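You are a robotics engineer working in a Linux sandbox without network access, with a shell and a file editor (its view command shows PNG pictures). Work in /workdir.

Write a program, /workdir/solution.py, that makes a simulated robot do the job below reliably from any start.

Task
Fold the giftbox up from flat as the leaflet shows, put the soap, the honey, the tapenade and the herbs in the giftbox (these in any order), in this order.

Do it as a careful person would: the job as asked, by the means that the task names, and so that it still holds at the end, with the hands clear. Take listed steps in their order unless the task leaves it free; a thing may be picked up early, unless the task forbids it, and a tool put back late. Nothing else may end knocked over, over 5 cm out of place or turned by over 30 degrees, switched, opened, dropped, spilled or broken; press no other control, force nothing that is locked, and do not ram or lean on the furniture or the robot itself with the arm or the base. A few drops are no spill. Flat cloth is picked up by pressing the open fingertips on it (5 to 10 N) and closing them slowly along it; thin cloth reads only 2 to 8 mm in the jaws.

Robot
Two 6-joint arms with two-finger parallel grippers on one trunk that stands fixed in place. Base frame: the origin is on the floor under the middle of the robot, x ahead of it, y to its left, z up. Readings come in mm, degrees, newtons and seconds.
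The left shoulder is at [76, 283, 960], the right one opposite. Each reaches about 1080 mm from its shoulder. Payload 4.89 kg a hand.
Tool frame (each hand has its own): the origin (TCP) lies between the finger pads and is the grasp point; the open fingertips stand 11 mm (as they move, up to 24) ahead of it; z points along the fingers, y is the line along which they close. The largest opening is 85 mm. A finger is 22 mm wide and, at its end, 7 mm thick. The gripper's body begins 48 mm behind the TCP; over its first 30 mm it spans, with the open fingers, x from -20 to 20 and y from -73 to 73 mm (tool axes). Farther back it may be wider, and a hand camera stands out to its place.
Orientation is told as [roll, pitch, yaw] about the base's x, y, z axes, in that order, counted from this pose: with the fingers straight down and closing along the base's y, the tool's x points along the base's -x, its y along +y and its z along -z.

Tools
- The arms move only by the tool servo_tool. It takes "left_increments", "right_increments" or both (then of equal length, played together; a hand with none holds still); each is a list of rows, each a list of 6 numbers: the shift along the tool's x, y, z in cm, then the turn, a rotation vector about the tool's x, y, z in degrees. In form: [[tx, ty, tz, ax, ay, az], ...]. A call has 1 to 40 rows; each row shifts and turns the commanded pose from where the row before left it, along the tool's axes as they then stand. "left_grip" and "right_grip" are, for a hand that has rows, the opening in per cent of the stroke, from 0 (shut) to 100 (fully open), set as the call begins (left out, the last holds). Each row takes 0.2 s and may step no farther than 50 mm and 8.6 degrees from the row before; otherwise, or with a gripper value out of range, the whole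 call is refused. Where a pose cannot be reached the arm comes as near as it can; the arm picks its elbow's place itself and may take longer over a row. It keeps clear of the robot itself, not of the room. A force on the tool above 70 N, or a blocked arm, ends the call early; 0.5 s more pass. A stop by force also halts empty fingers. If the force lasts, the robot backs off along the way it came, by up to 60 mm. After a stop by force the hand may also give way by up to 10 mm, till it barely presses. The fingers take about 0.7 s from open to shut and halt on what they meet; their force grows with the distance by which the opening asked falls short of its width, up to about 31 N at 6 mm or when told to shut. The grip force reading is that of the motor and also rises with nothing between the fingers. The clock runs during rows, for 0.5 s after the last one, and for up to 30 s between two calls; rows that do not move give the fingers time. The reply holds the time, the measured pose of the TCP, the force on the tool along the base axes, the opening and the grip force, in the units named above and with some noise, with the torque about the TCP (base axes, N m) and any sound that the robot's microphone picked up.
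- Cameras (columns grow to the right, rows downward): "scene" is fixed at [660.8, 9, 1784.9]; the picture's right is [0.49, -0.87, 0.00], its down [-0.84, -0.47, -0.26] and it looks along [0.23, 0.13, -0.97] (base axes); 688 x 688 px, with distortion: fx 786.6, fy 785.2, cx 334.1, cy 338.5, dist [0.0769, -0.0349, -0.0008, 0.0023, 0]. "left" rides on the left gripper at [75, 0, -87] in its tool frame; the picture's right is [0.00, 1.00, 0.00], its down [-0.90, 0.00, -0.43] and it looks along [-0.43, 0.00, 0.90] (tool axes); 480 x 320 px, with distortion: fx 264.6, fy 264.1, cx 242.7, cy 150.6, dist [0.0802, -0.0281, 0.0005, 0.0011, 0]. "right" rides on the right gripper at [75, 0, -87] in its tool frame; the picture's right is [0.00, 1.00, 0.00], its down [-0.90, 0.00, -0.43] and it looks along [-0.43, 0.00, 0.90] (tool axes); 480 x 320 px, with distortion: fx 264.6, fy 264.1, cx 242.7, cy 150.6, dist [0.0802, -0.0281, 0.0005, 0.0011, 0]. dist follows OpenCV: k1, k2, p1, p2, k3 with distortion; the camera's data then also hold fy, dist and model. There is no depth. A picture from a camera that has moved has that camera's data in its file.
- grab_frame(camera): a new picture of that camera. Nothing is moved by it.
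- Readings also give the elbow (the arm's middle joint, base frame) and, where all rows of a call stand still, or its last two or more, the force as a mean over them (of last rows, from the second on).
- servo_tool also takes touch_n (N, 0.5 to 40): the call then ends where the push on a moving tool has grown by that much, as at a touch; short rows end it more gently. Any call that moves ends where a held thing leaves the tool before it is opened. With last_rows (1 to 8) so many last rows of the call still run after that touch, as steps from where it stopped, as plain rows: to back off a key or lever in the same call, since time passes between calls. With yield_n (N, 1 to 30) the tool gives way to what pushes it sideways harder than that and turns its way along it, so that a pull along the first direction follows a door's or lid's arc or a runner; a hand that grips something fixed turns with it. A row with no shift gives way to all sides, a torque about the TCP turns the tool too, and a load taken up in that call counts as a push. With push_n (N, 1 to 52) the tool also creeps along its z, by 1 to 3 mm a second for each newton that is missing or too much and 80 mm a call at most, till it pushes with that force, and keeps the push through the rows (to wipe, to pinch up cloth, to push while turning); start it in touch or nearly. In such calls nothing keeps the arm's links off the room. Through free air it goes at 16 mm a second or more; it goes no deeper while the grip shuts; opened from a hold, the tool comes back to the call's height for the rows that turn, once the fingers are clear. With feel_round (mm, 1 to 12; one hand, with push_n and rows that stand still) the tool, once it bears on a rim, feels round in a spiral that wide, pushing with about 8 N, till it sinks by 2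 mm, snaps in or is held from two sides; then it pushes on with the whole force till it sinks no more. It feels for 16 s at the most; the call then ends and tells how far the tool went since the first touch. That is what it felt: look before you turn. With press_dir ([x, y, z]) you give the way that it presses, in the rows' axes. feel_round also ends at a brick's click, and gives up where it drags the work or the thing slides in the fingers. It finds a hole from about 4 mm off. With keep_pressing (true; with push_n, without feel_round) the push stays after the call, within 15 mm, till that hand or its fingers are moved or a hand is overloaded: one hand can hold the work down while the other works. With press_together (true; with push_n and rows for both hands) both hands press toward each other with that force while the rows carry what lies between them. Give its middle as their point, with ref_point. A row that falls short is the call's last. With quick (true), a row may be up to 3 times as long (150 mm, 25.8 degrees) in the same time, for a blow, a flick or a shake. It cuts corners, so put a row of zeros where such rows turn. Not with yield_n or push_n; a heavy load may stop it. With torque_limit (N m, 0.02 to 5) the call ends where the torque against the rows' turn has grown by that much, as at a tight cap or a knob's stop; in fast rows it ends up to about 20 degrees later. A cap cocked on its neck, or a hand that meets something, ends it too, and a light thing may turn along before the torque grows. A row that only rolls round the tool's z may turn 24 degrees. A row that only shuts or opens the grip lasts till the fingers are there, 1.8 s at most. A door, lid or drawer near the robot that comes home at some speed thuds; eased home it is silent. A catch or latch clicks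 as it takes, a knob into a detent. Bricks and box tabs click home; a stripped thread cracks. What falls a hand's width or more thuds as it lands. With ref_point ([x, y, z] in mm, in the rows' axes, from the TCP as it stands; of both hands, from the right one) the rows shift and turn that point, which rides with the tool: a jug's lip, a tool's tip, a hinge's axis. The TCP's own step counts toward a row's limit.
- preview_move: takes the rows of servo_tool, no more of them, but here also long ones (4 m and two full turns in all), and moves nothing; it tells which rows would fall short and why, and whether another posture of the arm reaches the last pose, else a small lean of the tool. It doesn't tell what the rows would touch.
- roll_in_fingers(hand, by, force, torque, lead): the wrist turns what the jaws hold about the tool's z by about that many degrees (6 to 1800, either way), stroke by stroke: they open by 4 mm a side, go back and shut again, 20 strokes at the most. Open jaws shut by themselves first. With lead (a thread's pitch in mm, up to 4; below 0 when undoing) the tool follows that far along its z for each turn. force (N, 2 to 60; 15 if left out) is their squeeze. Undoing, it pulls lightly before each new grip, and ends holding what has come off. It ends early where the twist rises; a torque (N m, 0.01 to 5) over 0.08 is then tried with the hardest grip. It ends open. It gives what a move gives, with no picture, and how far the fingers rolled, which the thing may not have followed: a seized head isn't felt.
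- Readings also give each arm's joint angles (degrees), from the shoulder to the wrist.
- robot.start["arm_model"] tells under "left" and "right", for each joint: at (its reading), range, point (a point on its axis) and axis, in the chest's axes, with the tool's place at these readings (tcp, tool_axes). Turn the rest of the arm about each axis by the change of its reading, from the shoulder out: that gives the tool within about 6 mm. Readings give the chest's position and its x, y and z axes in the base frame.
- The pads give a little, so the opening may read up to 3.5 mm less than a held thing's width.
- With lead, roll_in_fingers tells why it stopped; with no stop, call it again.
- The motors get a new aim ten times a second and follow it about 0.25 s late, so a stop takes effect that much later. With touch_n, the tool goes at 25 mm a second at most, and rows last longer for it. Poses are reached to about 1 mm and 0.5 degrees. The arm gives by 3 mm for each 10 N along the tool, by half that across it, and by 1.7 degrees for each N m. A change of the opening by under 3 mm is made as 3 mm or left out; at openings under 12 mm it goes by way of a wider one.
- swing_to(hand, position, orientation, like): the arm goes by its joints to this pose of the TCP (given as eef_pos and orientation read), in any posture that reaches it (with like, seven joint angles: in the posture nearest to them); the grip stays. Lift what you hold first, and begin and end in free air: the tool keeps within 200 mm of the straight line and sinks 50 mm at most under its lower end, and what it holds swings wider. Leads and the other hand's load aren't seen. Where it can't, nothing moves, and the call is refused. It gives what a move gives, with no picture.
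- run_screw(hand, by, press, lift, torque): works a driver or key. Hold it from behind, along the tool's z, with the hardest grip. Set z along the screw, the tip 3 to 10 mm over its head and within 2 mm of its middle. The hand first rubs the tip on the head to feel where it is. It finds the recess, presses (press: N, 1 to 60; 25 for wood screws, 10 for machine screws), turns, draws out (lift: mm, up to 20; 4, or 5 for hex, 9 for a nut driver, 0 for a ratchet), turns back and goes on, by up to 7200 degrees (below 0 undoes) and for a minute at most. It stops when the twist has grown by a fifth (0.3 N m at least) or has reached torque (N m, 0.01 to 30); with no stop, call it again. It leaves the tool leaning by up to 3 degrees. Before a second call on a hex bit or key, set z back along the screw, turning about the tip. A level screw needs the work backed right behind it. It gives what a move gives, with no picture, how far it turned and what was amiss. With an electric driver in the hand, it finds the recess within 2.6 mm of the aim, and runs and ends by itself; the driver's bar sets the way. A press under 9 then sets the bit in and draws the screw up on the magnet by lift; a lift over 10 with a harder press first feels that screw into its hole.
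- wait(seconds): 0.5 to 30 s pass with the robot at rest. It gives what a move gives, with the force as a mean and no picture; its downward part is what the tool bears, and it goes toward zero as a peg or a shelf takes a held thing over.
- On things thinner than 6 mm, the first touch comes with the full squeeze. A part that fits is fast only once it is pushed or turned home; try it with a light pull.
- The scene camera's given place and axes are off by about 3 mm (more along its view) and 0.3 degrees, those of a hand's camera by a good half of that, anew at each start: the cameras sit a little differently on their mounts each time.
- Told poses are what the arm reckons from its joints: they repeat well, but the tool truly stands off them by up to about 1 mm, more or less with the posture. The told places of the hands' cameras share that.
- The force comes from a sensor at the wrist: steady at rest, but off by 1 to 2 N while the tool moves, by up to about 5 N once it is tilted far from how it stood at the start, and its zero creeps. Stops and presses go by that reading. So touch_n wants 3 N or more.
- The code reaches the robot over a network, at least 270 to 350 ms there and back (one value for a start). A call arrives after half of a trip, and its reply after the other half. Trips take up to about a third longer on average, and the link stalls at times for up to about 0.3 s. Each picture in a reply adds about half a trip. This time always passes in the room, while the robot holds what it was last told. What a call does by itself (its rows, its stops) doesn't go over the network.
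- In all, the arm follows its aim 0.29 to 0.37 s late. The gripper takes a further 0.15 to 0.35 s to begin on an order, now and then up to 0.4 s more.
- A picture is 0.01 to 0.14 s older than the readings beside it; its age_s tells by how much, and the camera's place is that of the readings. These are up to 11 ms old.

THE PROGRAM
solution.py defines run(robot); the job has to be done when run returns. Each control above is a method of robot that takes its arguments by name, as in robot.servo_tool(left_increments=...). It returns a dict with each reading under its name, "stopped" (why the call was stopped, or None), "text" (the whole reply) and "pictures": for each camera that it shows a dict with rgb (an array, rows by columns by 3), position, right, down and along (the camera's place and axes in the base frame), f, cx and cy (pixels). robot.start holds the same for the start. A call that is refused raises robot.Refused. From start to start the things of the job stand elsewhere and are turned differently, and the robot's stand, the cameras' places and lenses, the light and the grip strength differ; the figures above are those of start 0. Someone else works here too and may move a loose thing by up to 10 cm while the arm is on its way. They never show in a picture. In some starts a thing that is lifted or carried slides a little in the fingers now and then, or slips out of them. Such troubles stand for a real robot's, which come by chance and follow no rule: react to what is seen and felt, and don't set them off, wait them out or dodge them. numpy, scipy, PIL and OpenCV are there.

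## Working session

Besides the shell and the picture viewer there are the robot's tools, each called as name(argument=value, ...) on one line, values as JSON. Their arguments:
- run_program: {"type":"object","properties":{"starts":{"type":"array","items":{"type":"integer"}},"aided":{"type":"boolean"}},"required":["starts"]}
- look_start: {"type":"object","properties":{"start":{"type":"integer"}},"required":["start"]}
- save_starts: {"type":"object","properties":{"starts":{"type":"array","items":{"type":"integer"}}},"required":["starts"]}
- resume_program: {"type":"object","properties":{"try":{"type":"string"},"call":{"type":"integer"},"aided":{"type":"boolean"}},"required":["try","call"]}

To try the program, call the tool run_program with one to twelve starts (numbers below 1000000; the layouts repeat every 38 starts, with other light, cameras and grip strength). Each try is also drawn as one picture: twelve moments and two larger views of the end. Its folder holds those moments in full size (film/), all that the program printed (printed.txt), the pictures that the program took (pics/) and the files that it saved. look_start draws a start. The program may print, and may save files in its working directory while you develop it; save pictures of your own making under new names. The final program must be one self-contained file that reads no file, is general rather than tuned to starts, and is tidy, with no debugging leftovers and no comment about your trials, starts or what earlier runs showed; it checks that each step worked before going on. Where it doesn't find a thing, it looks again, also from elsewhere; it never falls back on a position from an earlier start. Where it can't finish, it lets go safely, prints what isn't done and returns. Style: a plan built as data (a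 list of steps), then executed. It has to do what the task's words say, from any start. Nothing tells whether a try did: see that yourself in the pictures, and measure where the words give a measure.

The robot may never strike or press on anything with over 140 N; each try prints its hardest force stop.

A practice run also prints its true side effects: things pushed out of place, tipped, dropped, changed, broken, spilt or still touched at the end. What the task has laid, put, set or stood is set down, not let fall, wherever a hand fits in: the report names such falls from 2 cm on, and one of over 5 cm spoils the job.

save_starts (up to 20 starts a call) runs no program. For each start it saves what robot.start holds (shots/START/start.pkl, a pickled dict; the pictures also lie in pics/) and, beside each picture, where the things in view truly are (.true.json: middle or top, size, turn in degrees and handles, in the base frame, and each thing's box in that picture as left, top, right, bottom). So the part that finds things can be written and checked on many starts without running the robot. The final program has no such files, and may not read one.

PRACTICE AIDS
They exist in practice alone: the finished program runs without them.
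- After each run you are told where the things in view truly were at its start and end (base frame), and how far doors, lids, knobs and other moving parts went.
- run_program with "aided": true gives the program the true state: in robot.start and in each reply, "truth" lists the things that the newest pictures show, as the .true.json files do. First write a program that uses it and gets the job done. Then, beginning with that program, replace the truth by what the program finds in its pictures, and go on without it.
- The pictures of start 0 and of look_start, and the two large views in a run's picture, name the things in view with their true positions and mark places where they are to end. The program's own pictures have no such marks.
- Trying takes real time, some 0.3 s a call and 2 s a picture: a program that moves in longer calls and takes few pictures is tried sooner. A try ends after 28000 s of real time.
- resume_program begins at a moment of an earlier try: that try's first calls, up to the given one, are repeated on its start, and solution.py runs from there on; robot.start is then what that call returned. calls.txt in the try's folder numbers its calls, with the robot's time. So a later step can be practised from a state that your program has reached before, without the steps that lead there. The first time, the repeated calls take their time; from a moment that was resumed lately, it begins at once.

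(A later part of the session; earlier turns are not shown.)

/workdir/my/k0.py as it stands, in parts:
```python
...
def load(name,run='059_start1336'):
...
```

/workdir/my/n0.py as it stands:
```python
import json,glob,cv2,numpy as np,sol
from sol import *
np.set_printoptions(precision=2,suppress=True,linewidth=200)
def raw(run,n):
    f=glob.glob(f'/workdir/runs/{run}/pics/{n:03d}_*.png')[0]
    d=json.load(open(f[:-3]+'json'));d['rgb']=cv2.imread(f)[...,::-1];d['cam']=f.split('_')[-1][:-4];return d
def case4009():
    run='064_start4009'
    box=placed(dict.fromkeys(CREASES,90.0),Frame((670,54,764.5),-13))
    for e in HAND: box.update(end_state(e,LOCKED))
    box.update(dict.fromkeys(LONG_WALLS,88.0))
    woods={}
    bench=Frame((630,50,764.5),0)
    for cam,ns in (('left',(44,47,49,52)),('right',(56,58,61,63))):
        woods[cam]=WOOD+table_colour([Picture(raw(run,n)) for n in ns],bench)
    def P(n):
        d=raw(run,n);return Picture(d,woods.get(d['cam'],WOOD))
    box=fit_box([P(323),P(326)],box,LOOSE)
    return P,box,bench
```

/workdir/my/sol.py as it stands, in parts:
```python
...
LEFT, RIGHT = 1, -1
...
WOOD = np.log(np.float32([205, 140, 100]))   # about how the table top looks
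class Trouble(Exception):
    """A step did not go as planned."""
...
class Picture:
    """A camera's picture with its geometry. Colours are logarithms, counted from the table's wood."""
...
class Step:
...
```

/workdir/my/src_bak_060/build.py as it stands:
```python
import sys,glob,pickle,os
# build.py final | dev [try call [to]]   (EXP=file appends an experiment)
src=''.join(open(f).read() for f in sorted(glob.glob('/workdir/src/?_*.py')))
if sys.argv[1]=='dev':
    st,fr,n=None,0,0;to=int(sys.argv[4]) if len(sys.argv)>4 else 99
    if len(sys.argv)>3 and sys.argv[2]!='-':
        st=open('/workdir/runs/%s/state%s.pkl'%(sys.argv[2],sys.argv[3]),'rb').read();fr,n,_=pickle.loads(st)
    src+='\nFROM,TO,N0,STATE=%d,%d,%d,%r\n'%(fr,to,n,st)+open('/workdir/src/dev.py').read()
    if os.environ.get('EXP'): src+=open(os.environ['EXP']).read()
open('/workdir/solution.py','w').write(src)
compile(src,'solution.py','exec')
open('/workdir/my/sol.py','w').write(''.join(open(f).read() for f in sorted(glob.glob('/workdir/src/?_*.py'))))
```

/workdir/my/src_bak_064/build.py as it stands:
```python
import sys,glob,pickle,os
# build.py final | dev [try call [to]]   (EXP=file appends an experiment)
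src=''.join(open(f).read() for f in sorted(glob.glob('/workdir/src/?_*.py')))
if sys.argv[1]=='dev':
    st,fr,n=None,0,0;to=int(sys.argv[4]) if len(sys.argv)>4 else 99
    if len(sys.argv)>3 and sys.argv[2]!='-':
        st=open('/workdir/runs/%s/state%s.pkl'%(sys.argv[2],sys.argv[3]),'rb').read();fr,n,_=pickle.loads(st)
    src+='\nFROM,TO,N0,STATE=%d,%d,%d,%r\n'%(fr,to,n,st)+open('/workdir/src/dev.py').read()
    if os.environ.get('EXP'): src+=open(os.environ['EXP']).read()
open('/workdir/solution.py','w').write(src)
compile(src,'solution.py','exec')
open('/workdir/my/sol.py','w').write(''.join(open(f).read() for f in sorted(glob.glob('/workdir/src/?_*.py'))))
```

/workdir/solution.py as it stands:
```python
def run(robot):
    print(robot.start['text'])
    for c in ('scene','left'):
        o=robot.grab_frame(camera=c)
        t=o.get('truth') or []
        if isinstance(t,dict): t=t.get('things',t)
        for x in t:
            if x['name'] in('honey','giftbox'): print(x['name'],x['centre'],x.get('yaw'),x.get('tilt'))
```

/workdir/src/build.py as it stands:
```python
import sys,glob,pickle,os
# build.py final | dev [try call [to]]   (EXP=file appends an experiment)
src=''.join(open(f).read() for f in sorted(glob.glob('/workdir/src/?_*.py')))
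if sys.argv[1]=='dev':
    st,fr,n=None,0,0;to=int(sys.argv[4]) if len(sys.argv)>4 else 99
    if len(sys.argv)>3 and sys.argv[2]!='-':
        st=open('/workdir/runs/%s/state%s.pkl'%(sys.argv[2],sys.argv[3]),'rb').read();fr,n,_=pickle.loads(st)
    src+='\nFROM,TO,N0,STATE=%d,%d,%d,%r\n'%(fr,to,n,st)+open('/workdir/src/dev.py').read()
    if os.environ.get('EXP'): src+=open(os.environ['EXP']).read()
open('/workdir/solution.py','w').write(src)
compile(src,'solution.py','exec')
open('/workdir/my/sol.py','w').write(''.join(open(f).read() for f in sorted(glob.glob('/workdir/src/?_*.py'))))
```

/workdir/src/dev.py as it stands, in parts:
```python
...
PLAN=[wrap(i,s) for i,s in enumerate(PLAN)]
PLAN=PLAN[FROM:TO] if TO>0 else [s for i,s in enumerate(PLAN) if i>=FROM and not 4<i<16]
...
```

resume_program(try="064_start4009", call=273, aided=true)

```text
start 4009: the program ran to its end; ended at 631 s after 2 calls; force stops 0; side effects: gift honey was dropped, not set down; honey was let fall 7 cm into its place; picture: runs/066_start4009/film.png
truly, at the start (base frame, mm): giftbox middle [731.0, 15.0, 766.0], turned -98.0 degrees; soap middle [915.0, 248.0, 786.0], turned 103.0 degrees; giftbox inside top [735.0, 14.0, 767.0], turned -98.0 degrees; honey middle [911.0, 138.0, 796.0], turned 88.0 degrees; tapenade middle [936.0, -142.0, 796.0], turned -91.0 degrees; herbs middle [938.0, -32.0, 798.0], turned -91.0 degrees; giftbox right inner wall middle [708.0, -145.0, 766.0], turned to 0.0 degrees (shut 90.0, open 0.0); giftbox right wall top middle [712.0, -121.0, 766.0], turned to 0.0 degrees (shut 90.0, open 0.0); giftbox right outer wall middle [715.0, -97.0, 766.0], turned to 0.0 degrees (shut 90.0, open 0.0); giftbox right back ear middle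 [796.0, -111.0, 766.0], turned to 0.0 degrees (shut 90.0, open 0.0); giftbox right front ear middle [634.0, -88.0, 766.0], turned to 0.0 degrees (shut 90.0, open 0.0); giftbox left front ear middle [666.0, 140.0, 766.0], turned to 0.0 degrees (shut 90.0, open 0.0); giftbox left inner wall middle [754.0, 174.0, 766.0], turned to 0.0 degrees (shut 90.0, open 0.0); giftbox left wall top middle [750.0, 151.0, 766.0], turned to 0.0 degrees (shut 90.0, open 0.0); giftbox left outer wall middle [747.0, 126.0, 766.0], turned to 0.0 degrees (shut 90.0, open 0.0); gift tray middle [937.0, -82.0, 771.0], turned -91.0 degrees
truly, at the end (base frame, mm): giftbox middle [670.0, 54.0, 766.0], turned 77.0 degrees; soap middle [705.0, 73.0, 780.0], turned 78.0 degrees; giftbox inside top [666.0, 55.0, 767.0], turned 77.0 degrees; honey middle [760.0, -41.0, 787.0], turned -100.0 degrees; tapenade middle [936.0, -142.0, 796.0], turned -91.0 degrees; herbs middle [938.0, -32.0, 798.0], turned -91.0 degrees; giftbox front wall middle [729.0, 40.0, 788.0], turned to 90.2 degrees (shut 90.0, open 0.0); giftbox left wall top middle [649.0, -32.0, 810.0], turned to 88.6 degrees (shut 90.0, open 0.0); giftbox left inner wall middle [650.0, -29.0, 789.0], turned to 90.4 degrees (shut 90.0, open 0.0); giftbox left outer wall middle [649.0, -34.0, 788.0], turned to 89.4 degrees (shut 90.0, open 0.0); giftbox back wall middle [611.0, 68.0, 788.0], turned to 90.2 degrees (shut 90.0, open 0.0); giftbox right wall top middle [690.0, 141.0, 810.0], turned to 88.5 degrees (shut 90.0, open 0.0); giftbox right front ear middle [724.0, 133.0, 786.0], turned to 89.5 degrees (shut 90.0, open 0.0); giftbox right inner wall middle [690.0, 138.0, 789.0], turned to 90.6 degrees (shut 90.0, open 0.0); giftbox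 right outer wall middle [691.0, 143.0, 788.0], turned to 89.4 degrees (shut 90.0, open 0.0); giftbox right back ear middle [657.0, 149.0, 786.0], turned to 89.5 degrees (shut 90.0, open 0.0)
truly, parts that move: giftbox right inner wall turns from 90 (shut) to 0 (open) degrees: 0 at the start, 0 to 104 on the way, 90.6 at the end; giftbox right wall top turns from 90 (shut) to 0 (open) degrees: 0 at the start, 0 to 103.1 on the way, 88.5 at the end; giftbox right outer wall turns from 90 (shut) to 0 (open) degrees: 0 at the start, 0 to 90.1 on the way, 89.4 at the end; giftbox right back ear turns from 90 (shut) to 0 (open) degrees: 0 at the start, -8.3 to 158 on the way, 89.5 at the end; giftbox right front ear turns from 90 (shut) to 0 (open) degrees: 0 at the start, -10.6 to 155.1 on the way, 89.5 at the end; giftbox left front ear turns from 90 (shut) to 0 (open) degrees: 0 at the start, -10.6 to 158.8 on the way, 89.5 at the end; giftbox left inner wall turns from 90 (shut) to 0 (open) degrees: 0 at the start, 0 to 107 on the way, 90.4 at the end; giftbox left wall top turns from 90 (shut) to 0 (open) degrees: 0 at the start, 0 to 103.2 on the way, 88.6 at the end
t: 629.5
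left_eef_pos: [715.2, 3.1, 878.4]
left_orientation: [-0.2, -0.1, -0.3]
left_force: [0.5, 0.3, 0.2]
left_torque: [-0.05, 0.1, -0.01]
left_grip_width: 24.9
left_grip_force: 1.4
left_joint angles: [22.5, 44.7, 0.0, 66.6, 111.4, 89.8, 22.2]
left_elbow: [332.9, 298.9, 1262.0]
right_eef_pos: [580.2, -300.3, 1000.2]
right_orientation: [0.0, 0.2, 0.1]
right_force: [0.1, 0.2, -0.2]
right_torque: [-0.04, -0.01, -0.01]
right_grip_width: 85.1
right_grip_force: 0.0
right_joint angles: [-1.6, 6.9, 0.0, 103.9, 110.6, 90.0, -1.7]
right_elbow: [111.1, -414.1, 1382.0]
left joints allow a turn about the tool's z of: [190.0, -150.0]
chest position: [-0.2, 0.0, 960.0]
chest axes: [[1.0, 0.0, 0.0], [0.0, 1.0, 0.0], [0.0, 0.0, 1.0]]
stopped in row 8 (left hand): the held thing left the tool; the commanded pose is now the measured one
giftbox [670.0, 54.0, 766.0] 77.0 0
honey [761.0, -37.0, 787.0] -100.0 90
giftbox [670.0, 54.0, 766.0] 77.0 0
honey [760.0, -41.0, 787.0] -100.0 90
```

```bash
cd /workdir/src && cat > ../my/exp_slip.py <<'E'

_first=PLAN[0];_once=[]
def _act(job,*a):
    if not _once:
        _once.append(1);job.lifted.add(a[0]);job.arms.grips[LEFT]=0
        raise Trouble('slipped (replayed)')
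    _first.action(job,*a)
PLAN[0]=Step(_first.name,_act,_first.arguments,_first.needed_later)
E
EXP=../my/exp_slip.py python3 build.py dev 065_start4009 253
```

```text
(no output)
```

resume_program(try="064_start4009", call=273, aided=true)

```text
start 4009: the program ran to its end; ended at 812 s after 92 calls; force stops 0; side effects: none; picture: runs/067_start4009/film.png
truly, at the start (base frame, mm): giftbox middle [731.0, 15.0, 766.0], turned -98.0 degrees; soap middle [915.0, 248.0, 786.0], turned 103.0 degrees; giftbox inside top [735.0, 14.0, 767.0], turned -98.0 degrees; honey middle [911.0, 138.0, 796.0], turned 88.0 degrees; tapenade middle [936.0, -142.0, 796.0], turned -91.0 degrees; herbs middle [938.0, -32.0, 798.0], turned -91.0 degrees; giftbox right inner wall middle [708.0, -145.0, 766.0], turned to 0.0 degrees (shut 90.0, open 0.0); giftbox right wall top middle [712.0, -121.0, 766.0], turned to 0.0 degrees (shut 90.0, open 0.0); giftbox right outer wall middle [715.0, -97.0, 766.0], turned to 0.0 degrees (shut 90.0, open 0.0); giftbox right back ear middle [796.0, -111.0, 766.0], turned to 0.0 degrees (shut 90.0, open 0.0); giftbox right front ear middle [634.0, -88.0, 766.0], turned to 0.0 degrees (shut 90.0, open 0.0); giftbox left front ear middle [666.0, 140.0, 766.0], turned to 0.0 degrees (shut 90.0, open 0.0); giftbox left inner wall middle [754.0, 174.0, 766.0], turned to 0.0 degrees (shut 90.0, open 0.0); giftbox left wall top middle [750.0, 151.0, 766.0], turned to 0.0 degrees (shut 90.0, open 0.0); giftbox left outer wall middle [747.0, 126.0, 766.0], turned to 0.0 degrees (shut 90.0, open 0.0); gift tray middle [937.0, -82.0, 771.0], turned -91.0 degrees
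truly, at the end (base frame, mm): giftbox middle [670.0, 54.0, 766.0], turned 77.0 degrees; soap middle [705.0, 73.0, 780.0], turned 78.0 degrees; giftbox inside top [666.0, 55.0, 767.0], turned 77.0 degrees; honey middle [682.0, 5.0, 789.0], turned -103.0 degrees; tapenade middle [632.0, 17.0, 790.0], turned -105.0 degrees; herbs middle [651.0, 95.0, 792.0], turned -104.0 degrees; giftbox left wall top middle [649.0, -32.0, 810.0], turned to 88.6 degrees (shut 90.0, open 0.0); giftbox right wall top middle [690.0, 141.0, 810.0], turned to 88.5 degrees (shut 90.0, open 0.0); giftbox left outer wall middle [649.0, -34.0, 788.0], turned to 89.4 degrees (shut 90.0, open 0.0); giftbox left inner wall middle [650.0, -29.0, 788.0], turned to 90.4 degrees (shut 90.0, open 0.0); giftbox right outer wall middle [691.0, 143.0, 788.0], turned to 89.4 degrees (shut 90.0, open 0.0); giftbox left front ear middle [683.0, -40.0, 786.0], turned to 89.5 degrees (shut 90.0, open 0.0); giftbox back wall middle [611.0, 68.0, 788.0], turned to 90.2 degrees (shut 90.0, open 0.0); giftbox front wall middle [729.0, 40.0, 788.0], turned to 90.2 degrees (shut 90.0, open 0.0)
truly, parts that move: giftbox right inner wall turns from 90 (shut) to 0 (open) degrees: 0 at the start, 0 to 90.6 on the way, 90.6 at the end; giftbox right wall top turns from 90 (shut) to 0 (open) degrees: 0 at the start, 0 to 88.5 on the way, 88.5 at the end; giftbox right outer wall turns from 90 (shut) to 0 (open) degrees: 0 at the start, 0 to 89.4 on the way, 89.4 at the end; giftbox right back ear turns from 90 (shut) to 0 (open) degrees: 0 at the start, 0 to 89.5 on the way, 89.5 at the end; giftbox right front ear turns from 90 (shut) to 0 (open) degrees: 0 at the start, 0 to 89.5 on the way, 89.5 at the end; giftbox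 left front ear turns from 90 (shut) to 0 (open) degrees: 0 at the start, 0 to 89.5 on the way, 89.5 at the end; giftbox left inner wall turns from 90 (shut) to 0 (open) degrees: 0 at the start, 0 to 90.4 on the way, 90.4 at the end; giftbox left wall top turns from 90 (shut) to 0 (open) degrees: 0 at the start, 0 to 88.6 on the way, 88.6 at the end
```

```bash
cd /workdir/runs && awk '/STEP 19/{exit} {print}' 067_start4009/log.txt | grep -v JOINT| cut -c1-130; tail -2 067_start4009/log.txt
```

```text
Trouble when trying to put the honey in the giftbox: slipped (replayed).
 .254 l [715.1   2.9 878.2] F [0.7 0.4 0. ] w 44.4 oF -0.5 
 .255 l [ 579.   400.4 1000.2] F [0.5 0.1 0.1] w 44.4 oF 0.3 
 .256 l [ 616.7  -27.3 1027.8] F [ 0.1  1.  -0.5] w 85.1 oF 0.1 
 .258 l [ 710.9  124.3 1038. ] F [ 0.  -0.3  0. ] w 85.1 oF 0.0 
  SURVEYl q0.98 [667.7  53.8 765. ] -13.6 w-1=88 w+1=88 o+1=90 o-1=90 ERR [-2.3 -0.2  0. ] -0.6 BW=90 FW=90 LBE=90 LFE=90 LIW=90 L
STEP 18 put the honey in the giftbox call 259 t 641.7
 .260 l [ 817.2  212.4 1023.6] F [-0.2  0.2 -0.9] w 85.1 oF 0.2 
  FIT1 honey [1077.9  -12.8  773. ] yaw 0 tip 0 m 0.73 ERR [317.9  28.2  10. ] -10.0 90
  FIT1 honey [1067.7  -69.3  773. ] yaw 92 tip 90 m 0.82 ERR [307.7 -28.3  10. ] -10.0 90
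 .262 l [ 579.3  399.7 1000. ] F [ 0.1 -0.3 -0.1] w 85.1 oF -0.2 
 .263 r [ 810.2 -126.5 1024.2] F [-2.1  1.1  0. ] w 85.1 oF 0.1 
  FIT1 honey [1079.   -34.8  773. ] yaw 0 tip 0 m 0.65 ERR [319.    6.2  10. ] -10.0 90
  FIT1 honey [1079.2   21.7  773. ] yaw 0 tip 0 m 0.63 ERR [319.2  62.7  10. ] -10.0 90
 .265 r [ 580.5 -300.5 1000.3] F [ 0.2  0.4 -0.7] w 85.1 oF 0.3 
 .266 l [ 709.2  217.  1045.8] F [ 0.1  0.4 -0.3] w 85.1 oF -0.2 
  FIT1 honey [759.2 -33.1 773. ] yaw -10 tip 90 m 0.84 ERR [-0.8  7.9 10. ] -10.0 90
 .268 l [ 579.6  400.1 1000.4] F [ 0.5  0.  -0.1] w 85.1 oF -0.4 
 .269 r [765.3 -63.2 936.4] F [-0.9  0.4  0.2] w 85.1 oF -0.1 
 .271 r [712.8  16.6 930.7] F [-2.4  1.3 -0.2] w 85.1 oF -0.1 
  FIT2 honey [761.6 -41.  765. ] yaw -10 tip 90 m 0.89 ERR [1.6 0.  2. ] -10.0 90
 .273 r [728.4 -47.8 952.3] F [-1.   1.3 -0.1] w 85.1 oF 0.1 
 .275 r [765.3 -33.4 936.3] F [-1.1  1.2  0.1] w 85.1 oF -0.1 
  FIT3 honey [760.9 -40.4 765.5] yaw -10 tip 90 m 0.86 ERR [0.9 0.6 2.5] -10.0 90
 .276 r [761.  -40.  857.6] F [0.  0.5 0.3] w 85.1 oF -0.1 
 .278 r [761.2 -39.9 857.7] F [0.4 0.4 0.1] w 68.4 oF 0.1 
 .279 r [761.  -39.9 803.1] F [0. 0. 0.] w 68.0 oF -0.2 
 .280 r [760.9 -39.9 803. ] F [0.  0.4 0. ] w 43.1 oF -0.2 
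 .281 r [761.  -39.9 874.4] F [-0.1  0.4 -1.4] w 43.1 oF 0.1 
 .282 r [682.4   4.1 876.6] F [ 0.1  0.4 -1.2] w 43.1 oF 0.1 
 .283 l [ 628.1  334.1 1006.8] F [ 1.4 -0.6  0.2] w 85.1 oF -1.0 
  WATCH q0.96 [668.5  57.  765. ] -13.1 w-1=88 w+1=88 o+1=90 o-1=90 ERR [-1.5  3.   0. ] -0.1
 .285 r [683.1   4.7 804.7] F [0.5 1.  1.2] w 43.1 oF 0.0 touch
 .286 r [683.1   4.7 804.7] F [0.5 1.1 0.2] w 52.4 oF 0.1 
 .287 r [682.4   4.5 894.8] F [ 0.2  0.7 -0.7] w 52.4 oF 0.1 
 .288 l [ 580.5  400.2 1000.4] F [ 0.1 -0.2  0.2] w 85.1 oF -0.4 
 .289 r [ 592.9  128.9 1028.2] F [-0.7  0.8  0.2] w 85.1 oF 0.0 
 .291 r [ 688.1  -21.8 1037.8] F [ 0.5  0.6 -0.2] w 85.1 oF 0.2 
  SURVEYr q0.99 [667.2  54.1 765. ] -13.3 w-1=88 w+1=88 o+1=90 o-1=90 ERR [-2.8  0.1  0. ] -0.3 BW=90 FW=90 LBE=90 LFE=90 LIW=90 L
 .293 r [709.   44.5 966.2] F [ 0.7  0.2 -0.2] w 85.1 oF -0.1 
  INSIDE 1.00 0.50 0.00 0.05
 .345 r [ 580.7 -300.5 1000. ] F [ 0.4  0.9 -0.2] w 85.1 oF 0.1 
The job is done.
```

```bash
cd /workdir/runs && for r in 028_start20 038_start15 042_start17 043_start28; do echo $r; grep -v JOINT $r/log.txt | grep -B4 -A14 -m1 "TROUBLE.*slipped out" | grep -v "^ \.[0-9]* . .*w 8[45]" | cut -c1-150; done; cat ../my/exp_lay.py; cat ../my/exp_drop.py
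```

```text
028_start20
 .233 l [992.  206.8 795. ] F [0.  1.5 1.5] w 64.9 oF 0.2 
 .234 l [991.6 206.6 859.6] F [-0.1  0.3 -1.5] w 54.0 oF 0.0 stopped in row 3 (left hand): the held thing left the tool
  TROUBLE Trouble('the soap slipped out')
Trouble when trying to put the soap in the giftbox: the soap slipped out.
 .235 l [991.6 206.6 859.3] F [-0.3  0.5 -1.4] w 65.5 oF -0.1 
 .236 l [ 580.2  399.9 1000.2] F [ 0.1  0.3 -0.8] w 65.5 oF 0.2 
  SURVEYl q0.99 [736.8  48.7 764.5] -0.6 w-1=90 w+1=86 o+1=90 o-1=90 ERR [-1.2  0.7 -0.5] 0.4 BW=84 FW=90 LBE=90 LFE=90 LIW=94 LOW=89 LWT=85 RBE=90 RF
STEP 14 put the soap in the giftbox call 241 t 565.0
  FIT1 soap [989.8 204.3 772.3] yaw 11 tip 0 m 0.98 ERR [-0.2  0.3 -0.7] 11.0 0
  FIT1 soap [1147.4  509.9  772.3] yaw -8 tip 0 m 0.84 ERR [157.4 305.9  -0.7] 11.0 0
  FIT2 soap [988.4 204.3 772.8] yaw 193 tip 0 m 0.99 ERR [-1.6  0.3 -0.2] 11.0 0
038_start15
 .223 l [939.3 166.5 796. ] F [ 1.1 -0.5  0.5] w 64.7 oF -0.3 
 .224 l [939.6 166.4 861.1] F [ 0.9 -0.5 -0.9] w 64.7 oF -0.3 
 .225 l [814.7 115.6 862.6] F [ 1.2 -0.7  0.3] w 0.0 oF -0.4 stopped in row 6 (left hand): the held thing left the tool
  TROUBLE Trouble('the soap slipped out')
Trouble when trying to put the soap in the giftbox: the soap slipped out.
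 .226 l [580.4 400.2 999.9] F [ 0.8 -0.4 -0.1] w 0.0 oF -0.4 
  SURVEYl q0.89 [688.2  47.4 765. ] -1.0 w-1=88 w+1=88 o+1=90 o-1=90 ERR [ 0.2 -1.6  0. ] -0.0 BW=89 FW=90 LBE=90 LFE=90 LIW=90 LOW=89 LWT=89 RBE=90 R
STEP 14 put the soap in the giftbox call 230 t 544.0
  FIT1 soap [1006.2  567.1  771.7] yaw 62 tip 0 m 0.49 ERR [209.2 471.1   6.7] 43.0 180
  FIT1 soap [850.4  81.5 771.7] yaw 90 tip 0 m 0.37 ERR [ 53.4 -14.5   6.7] 43.0 180
  FIT1 soap [1107.5  446.4  771.7] yaw 90 tip 0 m 0.55 ERR [310.5 350.4   6.7] 43.0 180
  FIT1 soap [820.2 107.5 771.7] yaw -196 tip 90 m 0.50 ERR [23.2 11.5  6.7] 43.0 180
042_start17
 .322 l [983.1  19.5 816.6] F [-0.5 -1.1 -0.5] w 39.1 oF -0.1 
 .323 l [983.9  18.7 879.8] F [ 0.2 -2.4 -1.1] w 27.0 oF 0.2 stopped in row 3 (left hand): the held thing left the tool
  TROUBLE Trouble('the herbs slipped out')
Trouble when trying to put the herbs in the giftbox: the herbs slipped out.
 .324 l [983.9  18.5 879.5] F [ 0.1 -2.1 -1.2] w 44.5 oF 0.3 
 .325 l [579.1 400.3 998.8] F [-0.6  0.7 -1.3] w 44.5 oF 0.1 
  SURVEYl q0.99 [737.5  47.6 765.1] -1.1 w-1=88 w+1=88 o+1=90 o-1=90 ERR [-0.5 -0.4  0.1] -0.1 BW=90 FW=90 LBE=90 LFE=90 LIW=90 LOW=89 LWT=88 RBE=90 R
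STEP 19 put the herbs in the giftbox call 329 t 745.2
  FIT1 herbs [990.7  21.  774.4] yaw 0 tip 0 m 0.81 ERR [1.7 2.  1.4] -11.0 0
  FIT2 herbs [990.2  20.  774.4] yaw 0 tip 0 m 0.83 ERR [1.2 1.  1.4] -11.0 0
043_start28
 .285 r [ 980.7 -191.5  813.1] F [ 0.1  0.4 -1.5] w 44.1 oF 0.7 
 .286 r [ 982.8 -192.5  876. ] F [ 0.4  0.5 -1.2] w 28.3 oF 0.6 stopped in row 3 (right hand): the held thing left the tool
  TROUBLE Trouble('the tapenade slipped out')
Trouble when trying to put the tapenade in the giftbox: the tapenade slipped out.
 .287 r [ 982.8 -192.5  876. ] F [ 0.2  0.6 -1.2] w 44.1 oF 0.6 
 .288 r [ 581.  -300.6 1001.2] F [ 0.6 -0.4 -1.7] w 44.1 oF 0.2 
  SURVEYl q0.99 [735.6  50.7 765.3] 0.1 w-1=88 w+1=88 o+1=90 o-1=90 ERR [-1.4  0.7  0.3] 0.1 BW=90 FW=89 LBE=90 LFE=90 LIW=90 LOW=89 LWT=88 RBE=90 RFE
STEP 18 put the tapenade in the giftbox call 292 t 666.8
  FIT1 tapenade [ 991.3 -198.   772.2] yaw 0 tip 0 m 0.93 ERR [ 2.3  0.  -0.8] -2.0 0
  FIT2 tapenade [ 988.4 -197.4  773.2] yaw 0 tip 0 m 0.98 ERR [-0.6  0.6  0.2] -2.0 0

DROPS={};HOME={}
TRIES=14
_take=take
def take(job,good,lie):
    _take(job,good,lie)
    if good is not SOAP and DROPS.setdefault(good.name,0)<8:
        DROPS[good.name]+=1;h=job.hold;p,ax=job.arms.aim[h.side];home=HOME.setdefault(good.name,h.source.origin+(0,30 if good is TAPENADE else -30,0))
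        if lie['tip']:
            foot=Frame(home,min(h.source.yaw+(40 if h.side==RIGHT else -40),62));foot=Frame(home,max(foot.yaw,-62))
            try: carry(job,h.pose(foot,40))
            except Trouble:
                if not job.hold: raise
            job.arms.shift(h.side,-50*Z,step=4,touch=4);let_go(job)
        else:
            job.arms.move(h.side,[(vec(*home[:2],p[2]),rot(X,-h.side*66)@ax)],rest=1)
            job.arms.grip(h.side,85);job.hold=None
        raise Trouble('TEST DROP')

RNG=np.random.default_rng(SEED:=__SEED__);DROPS={}
TRIES=9
_take=take
def take(job,good,lie):
    _take(job,good,lie)
    if DROPS.setdefault(good.name,0)<(0 if good is SOAP else 3):
        DROPS[good.name]+=1;h=job.hold;p,ax=job.arms.aim[h.side]
        tilt=reach_tilt(h.side,p)
        if lie['tip']: R=rot(Z,RNG.choice([-1,1])*RNG.uniform(20,40))
        else: R=[rot(X,RNG.choice([-1,1])*RNG.uniform(40,55)),rot(Z,RNG.uniform(-30,30))@rot(Y,-min(50,80-tilt))][RNG.integers(2)]
        job.arms.move(h.side,[(p+(0,0,-40 if lie["tip"] else 0),R@ax)],rest=1)
        job.arms.grip(h.side,85);job.hold=None
        raise Trouble('TEST DROP')
```

```bash
cd /workdir/my && ls ../runs/067_start4009/pics/*.png | xargs -n1 basename | tr '\n' ' '; cat > n3.py <<'E'
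from n0 import *
import pickle
rows=[]
for run,k in (('067_start4009',-1),('065_start4009',-1),('062_start1336',-1),('062_start1179',-1),('062_start1140',-1),('063_start31',-1)):
    st=pickle.load(open(sorted(glob.glob(f'/workdir/runs/{run}/state*.pkl'),key=lambda f:int(f.split('state')[1][:-4]))[-1],'rb'))[2]
    n=int(sorted(glob.glob(f'/workdir/runs/{run}/pics/*.png'))[k].split('/')[-1][:3]);d=raw(run,n)
    p=Picture(d,np.float32(st['_cams'][1][d['cam']]))
    c=lambda im:im[0:200,130:360]
    g=lambda im,a,b:cv2.applyColorMap(np.uint8(np.clip((c(im)-a)/(b-a),0,1)*255),cv2.COLORMAP_JET)
    rows.append(np.hstack([c(d['rgb'])[...,::-1],g(p.red,-.5,.1),g(p.yellow,0,1.6),g(p.log[...,0],-1,.4),g(p.log[...,2],-2,.5),g(p.card-p.log[...,2],0,3.3)]))
cv2.imwrite('n4.png',np.vstack(rows))
E
python3 -W ignore n3.py
```

```text
325_left.png 327_left.png 329_left.png 332_right.png 335_left.png 339_right.png 341_right.png 343_right.png 346_right.png 353_left.png 360_right.png 362_right.png 364_right.png 366_right.png 368_right.png 370_right.png 372_right.png 380_left.png 386_right.png 388_right.png 390_right.png 392_right.png 394_right.png 396_right.png 398_right.png 406_left.png 412_right.png 414_right.png 416_right.png Traceback (most recent call last):
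  File "/workdir/my/n3.py", line 6, in <module>
    n=int(sorted(glob.glob(f'/workdir/runs/{run}/pics/*.png'))[k].split('/')[-1][:3]);d=raw(run,n)
          ~~~~~~~~~~~~~~~~~~~~~~~~~~~~~~~~~~~~~~~~~~~~~~~~~~~~^^^
IndexError: list index out of range
```

View /workdir/my/n4.png

```text
The path /workdir/my/n4.png does not exist. Please provide a valid path.
```

```bash
cd /workdir/my && for r in ../runs/0[56]*; do echo -n "$(basename $r):$(ls $r/pics 2>/dev/null | wc -l) "; done; df -h /workdir | tail -1; cat > n3.py <<'E'
from n0 import *
import pickle
rows=[]
for run in ('067_start4009','064_start3807','064_start3847','064_start3887','064_start3927','064_start3968'):
    fs=sorted(glob.glob(f'/workdir/runs/{run}/pics/*.png'))
    if not fs: continue
    n=int(fs[-1].split('/')[-1][:3]);d=raw(run,n)
    p=Picture(d);w=WOOD+np.median(np.vstack([p.log[40:180,60:120],p.log[40:180,370:430]]),(0,1));p=Picture(d,w)
    c=lambda im:im[0:200,130:360]
    g=lambda im,a,b:cv2.applyColorMap(np.uint8(np.clip((c(im)-a)/(b-a),0,1)*255),cv2.COLORMAP_JET)
    rows.append(np.hstack([c(d['rgb'])[...,::-1],g(p.red,-.5,.1),g(p.yellow,0,1.6),g(p.log[...,0],-1,.4),g(p.log[...,2],-2,.5),g(p.card-p.log[...,2],0,3.3)]))
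cv2.imwrite('n4.png',np.vstack(rows))
E
python3 -W ignore n3.py
```

```text
050_start1336:0 051_start1336:0 052_start1336:0 053_start1336:0 054_start1336:0 055_start1336:0 056_start1336:0 057_start1336:0 058_start1336:0 059_start1336:0 060_start1336:0 061_start1179:0 062_start1140:0 062_start1179:0 062_start1336:0 063_start14:0 063_start31:0 064_start3807:154 064_start3847:158 064_start3887:154 064_start3927:158 064_start3968:162 064_start4009:304 065_start4009:162 066_start4009:4 067_start4009:58 /dev/vda        252G  2.0G   80G   3% /
```

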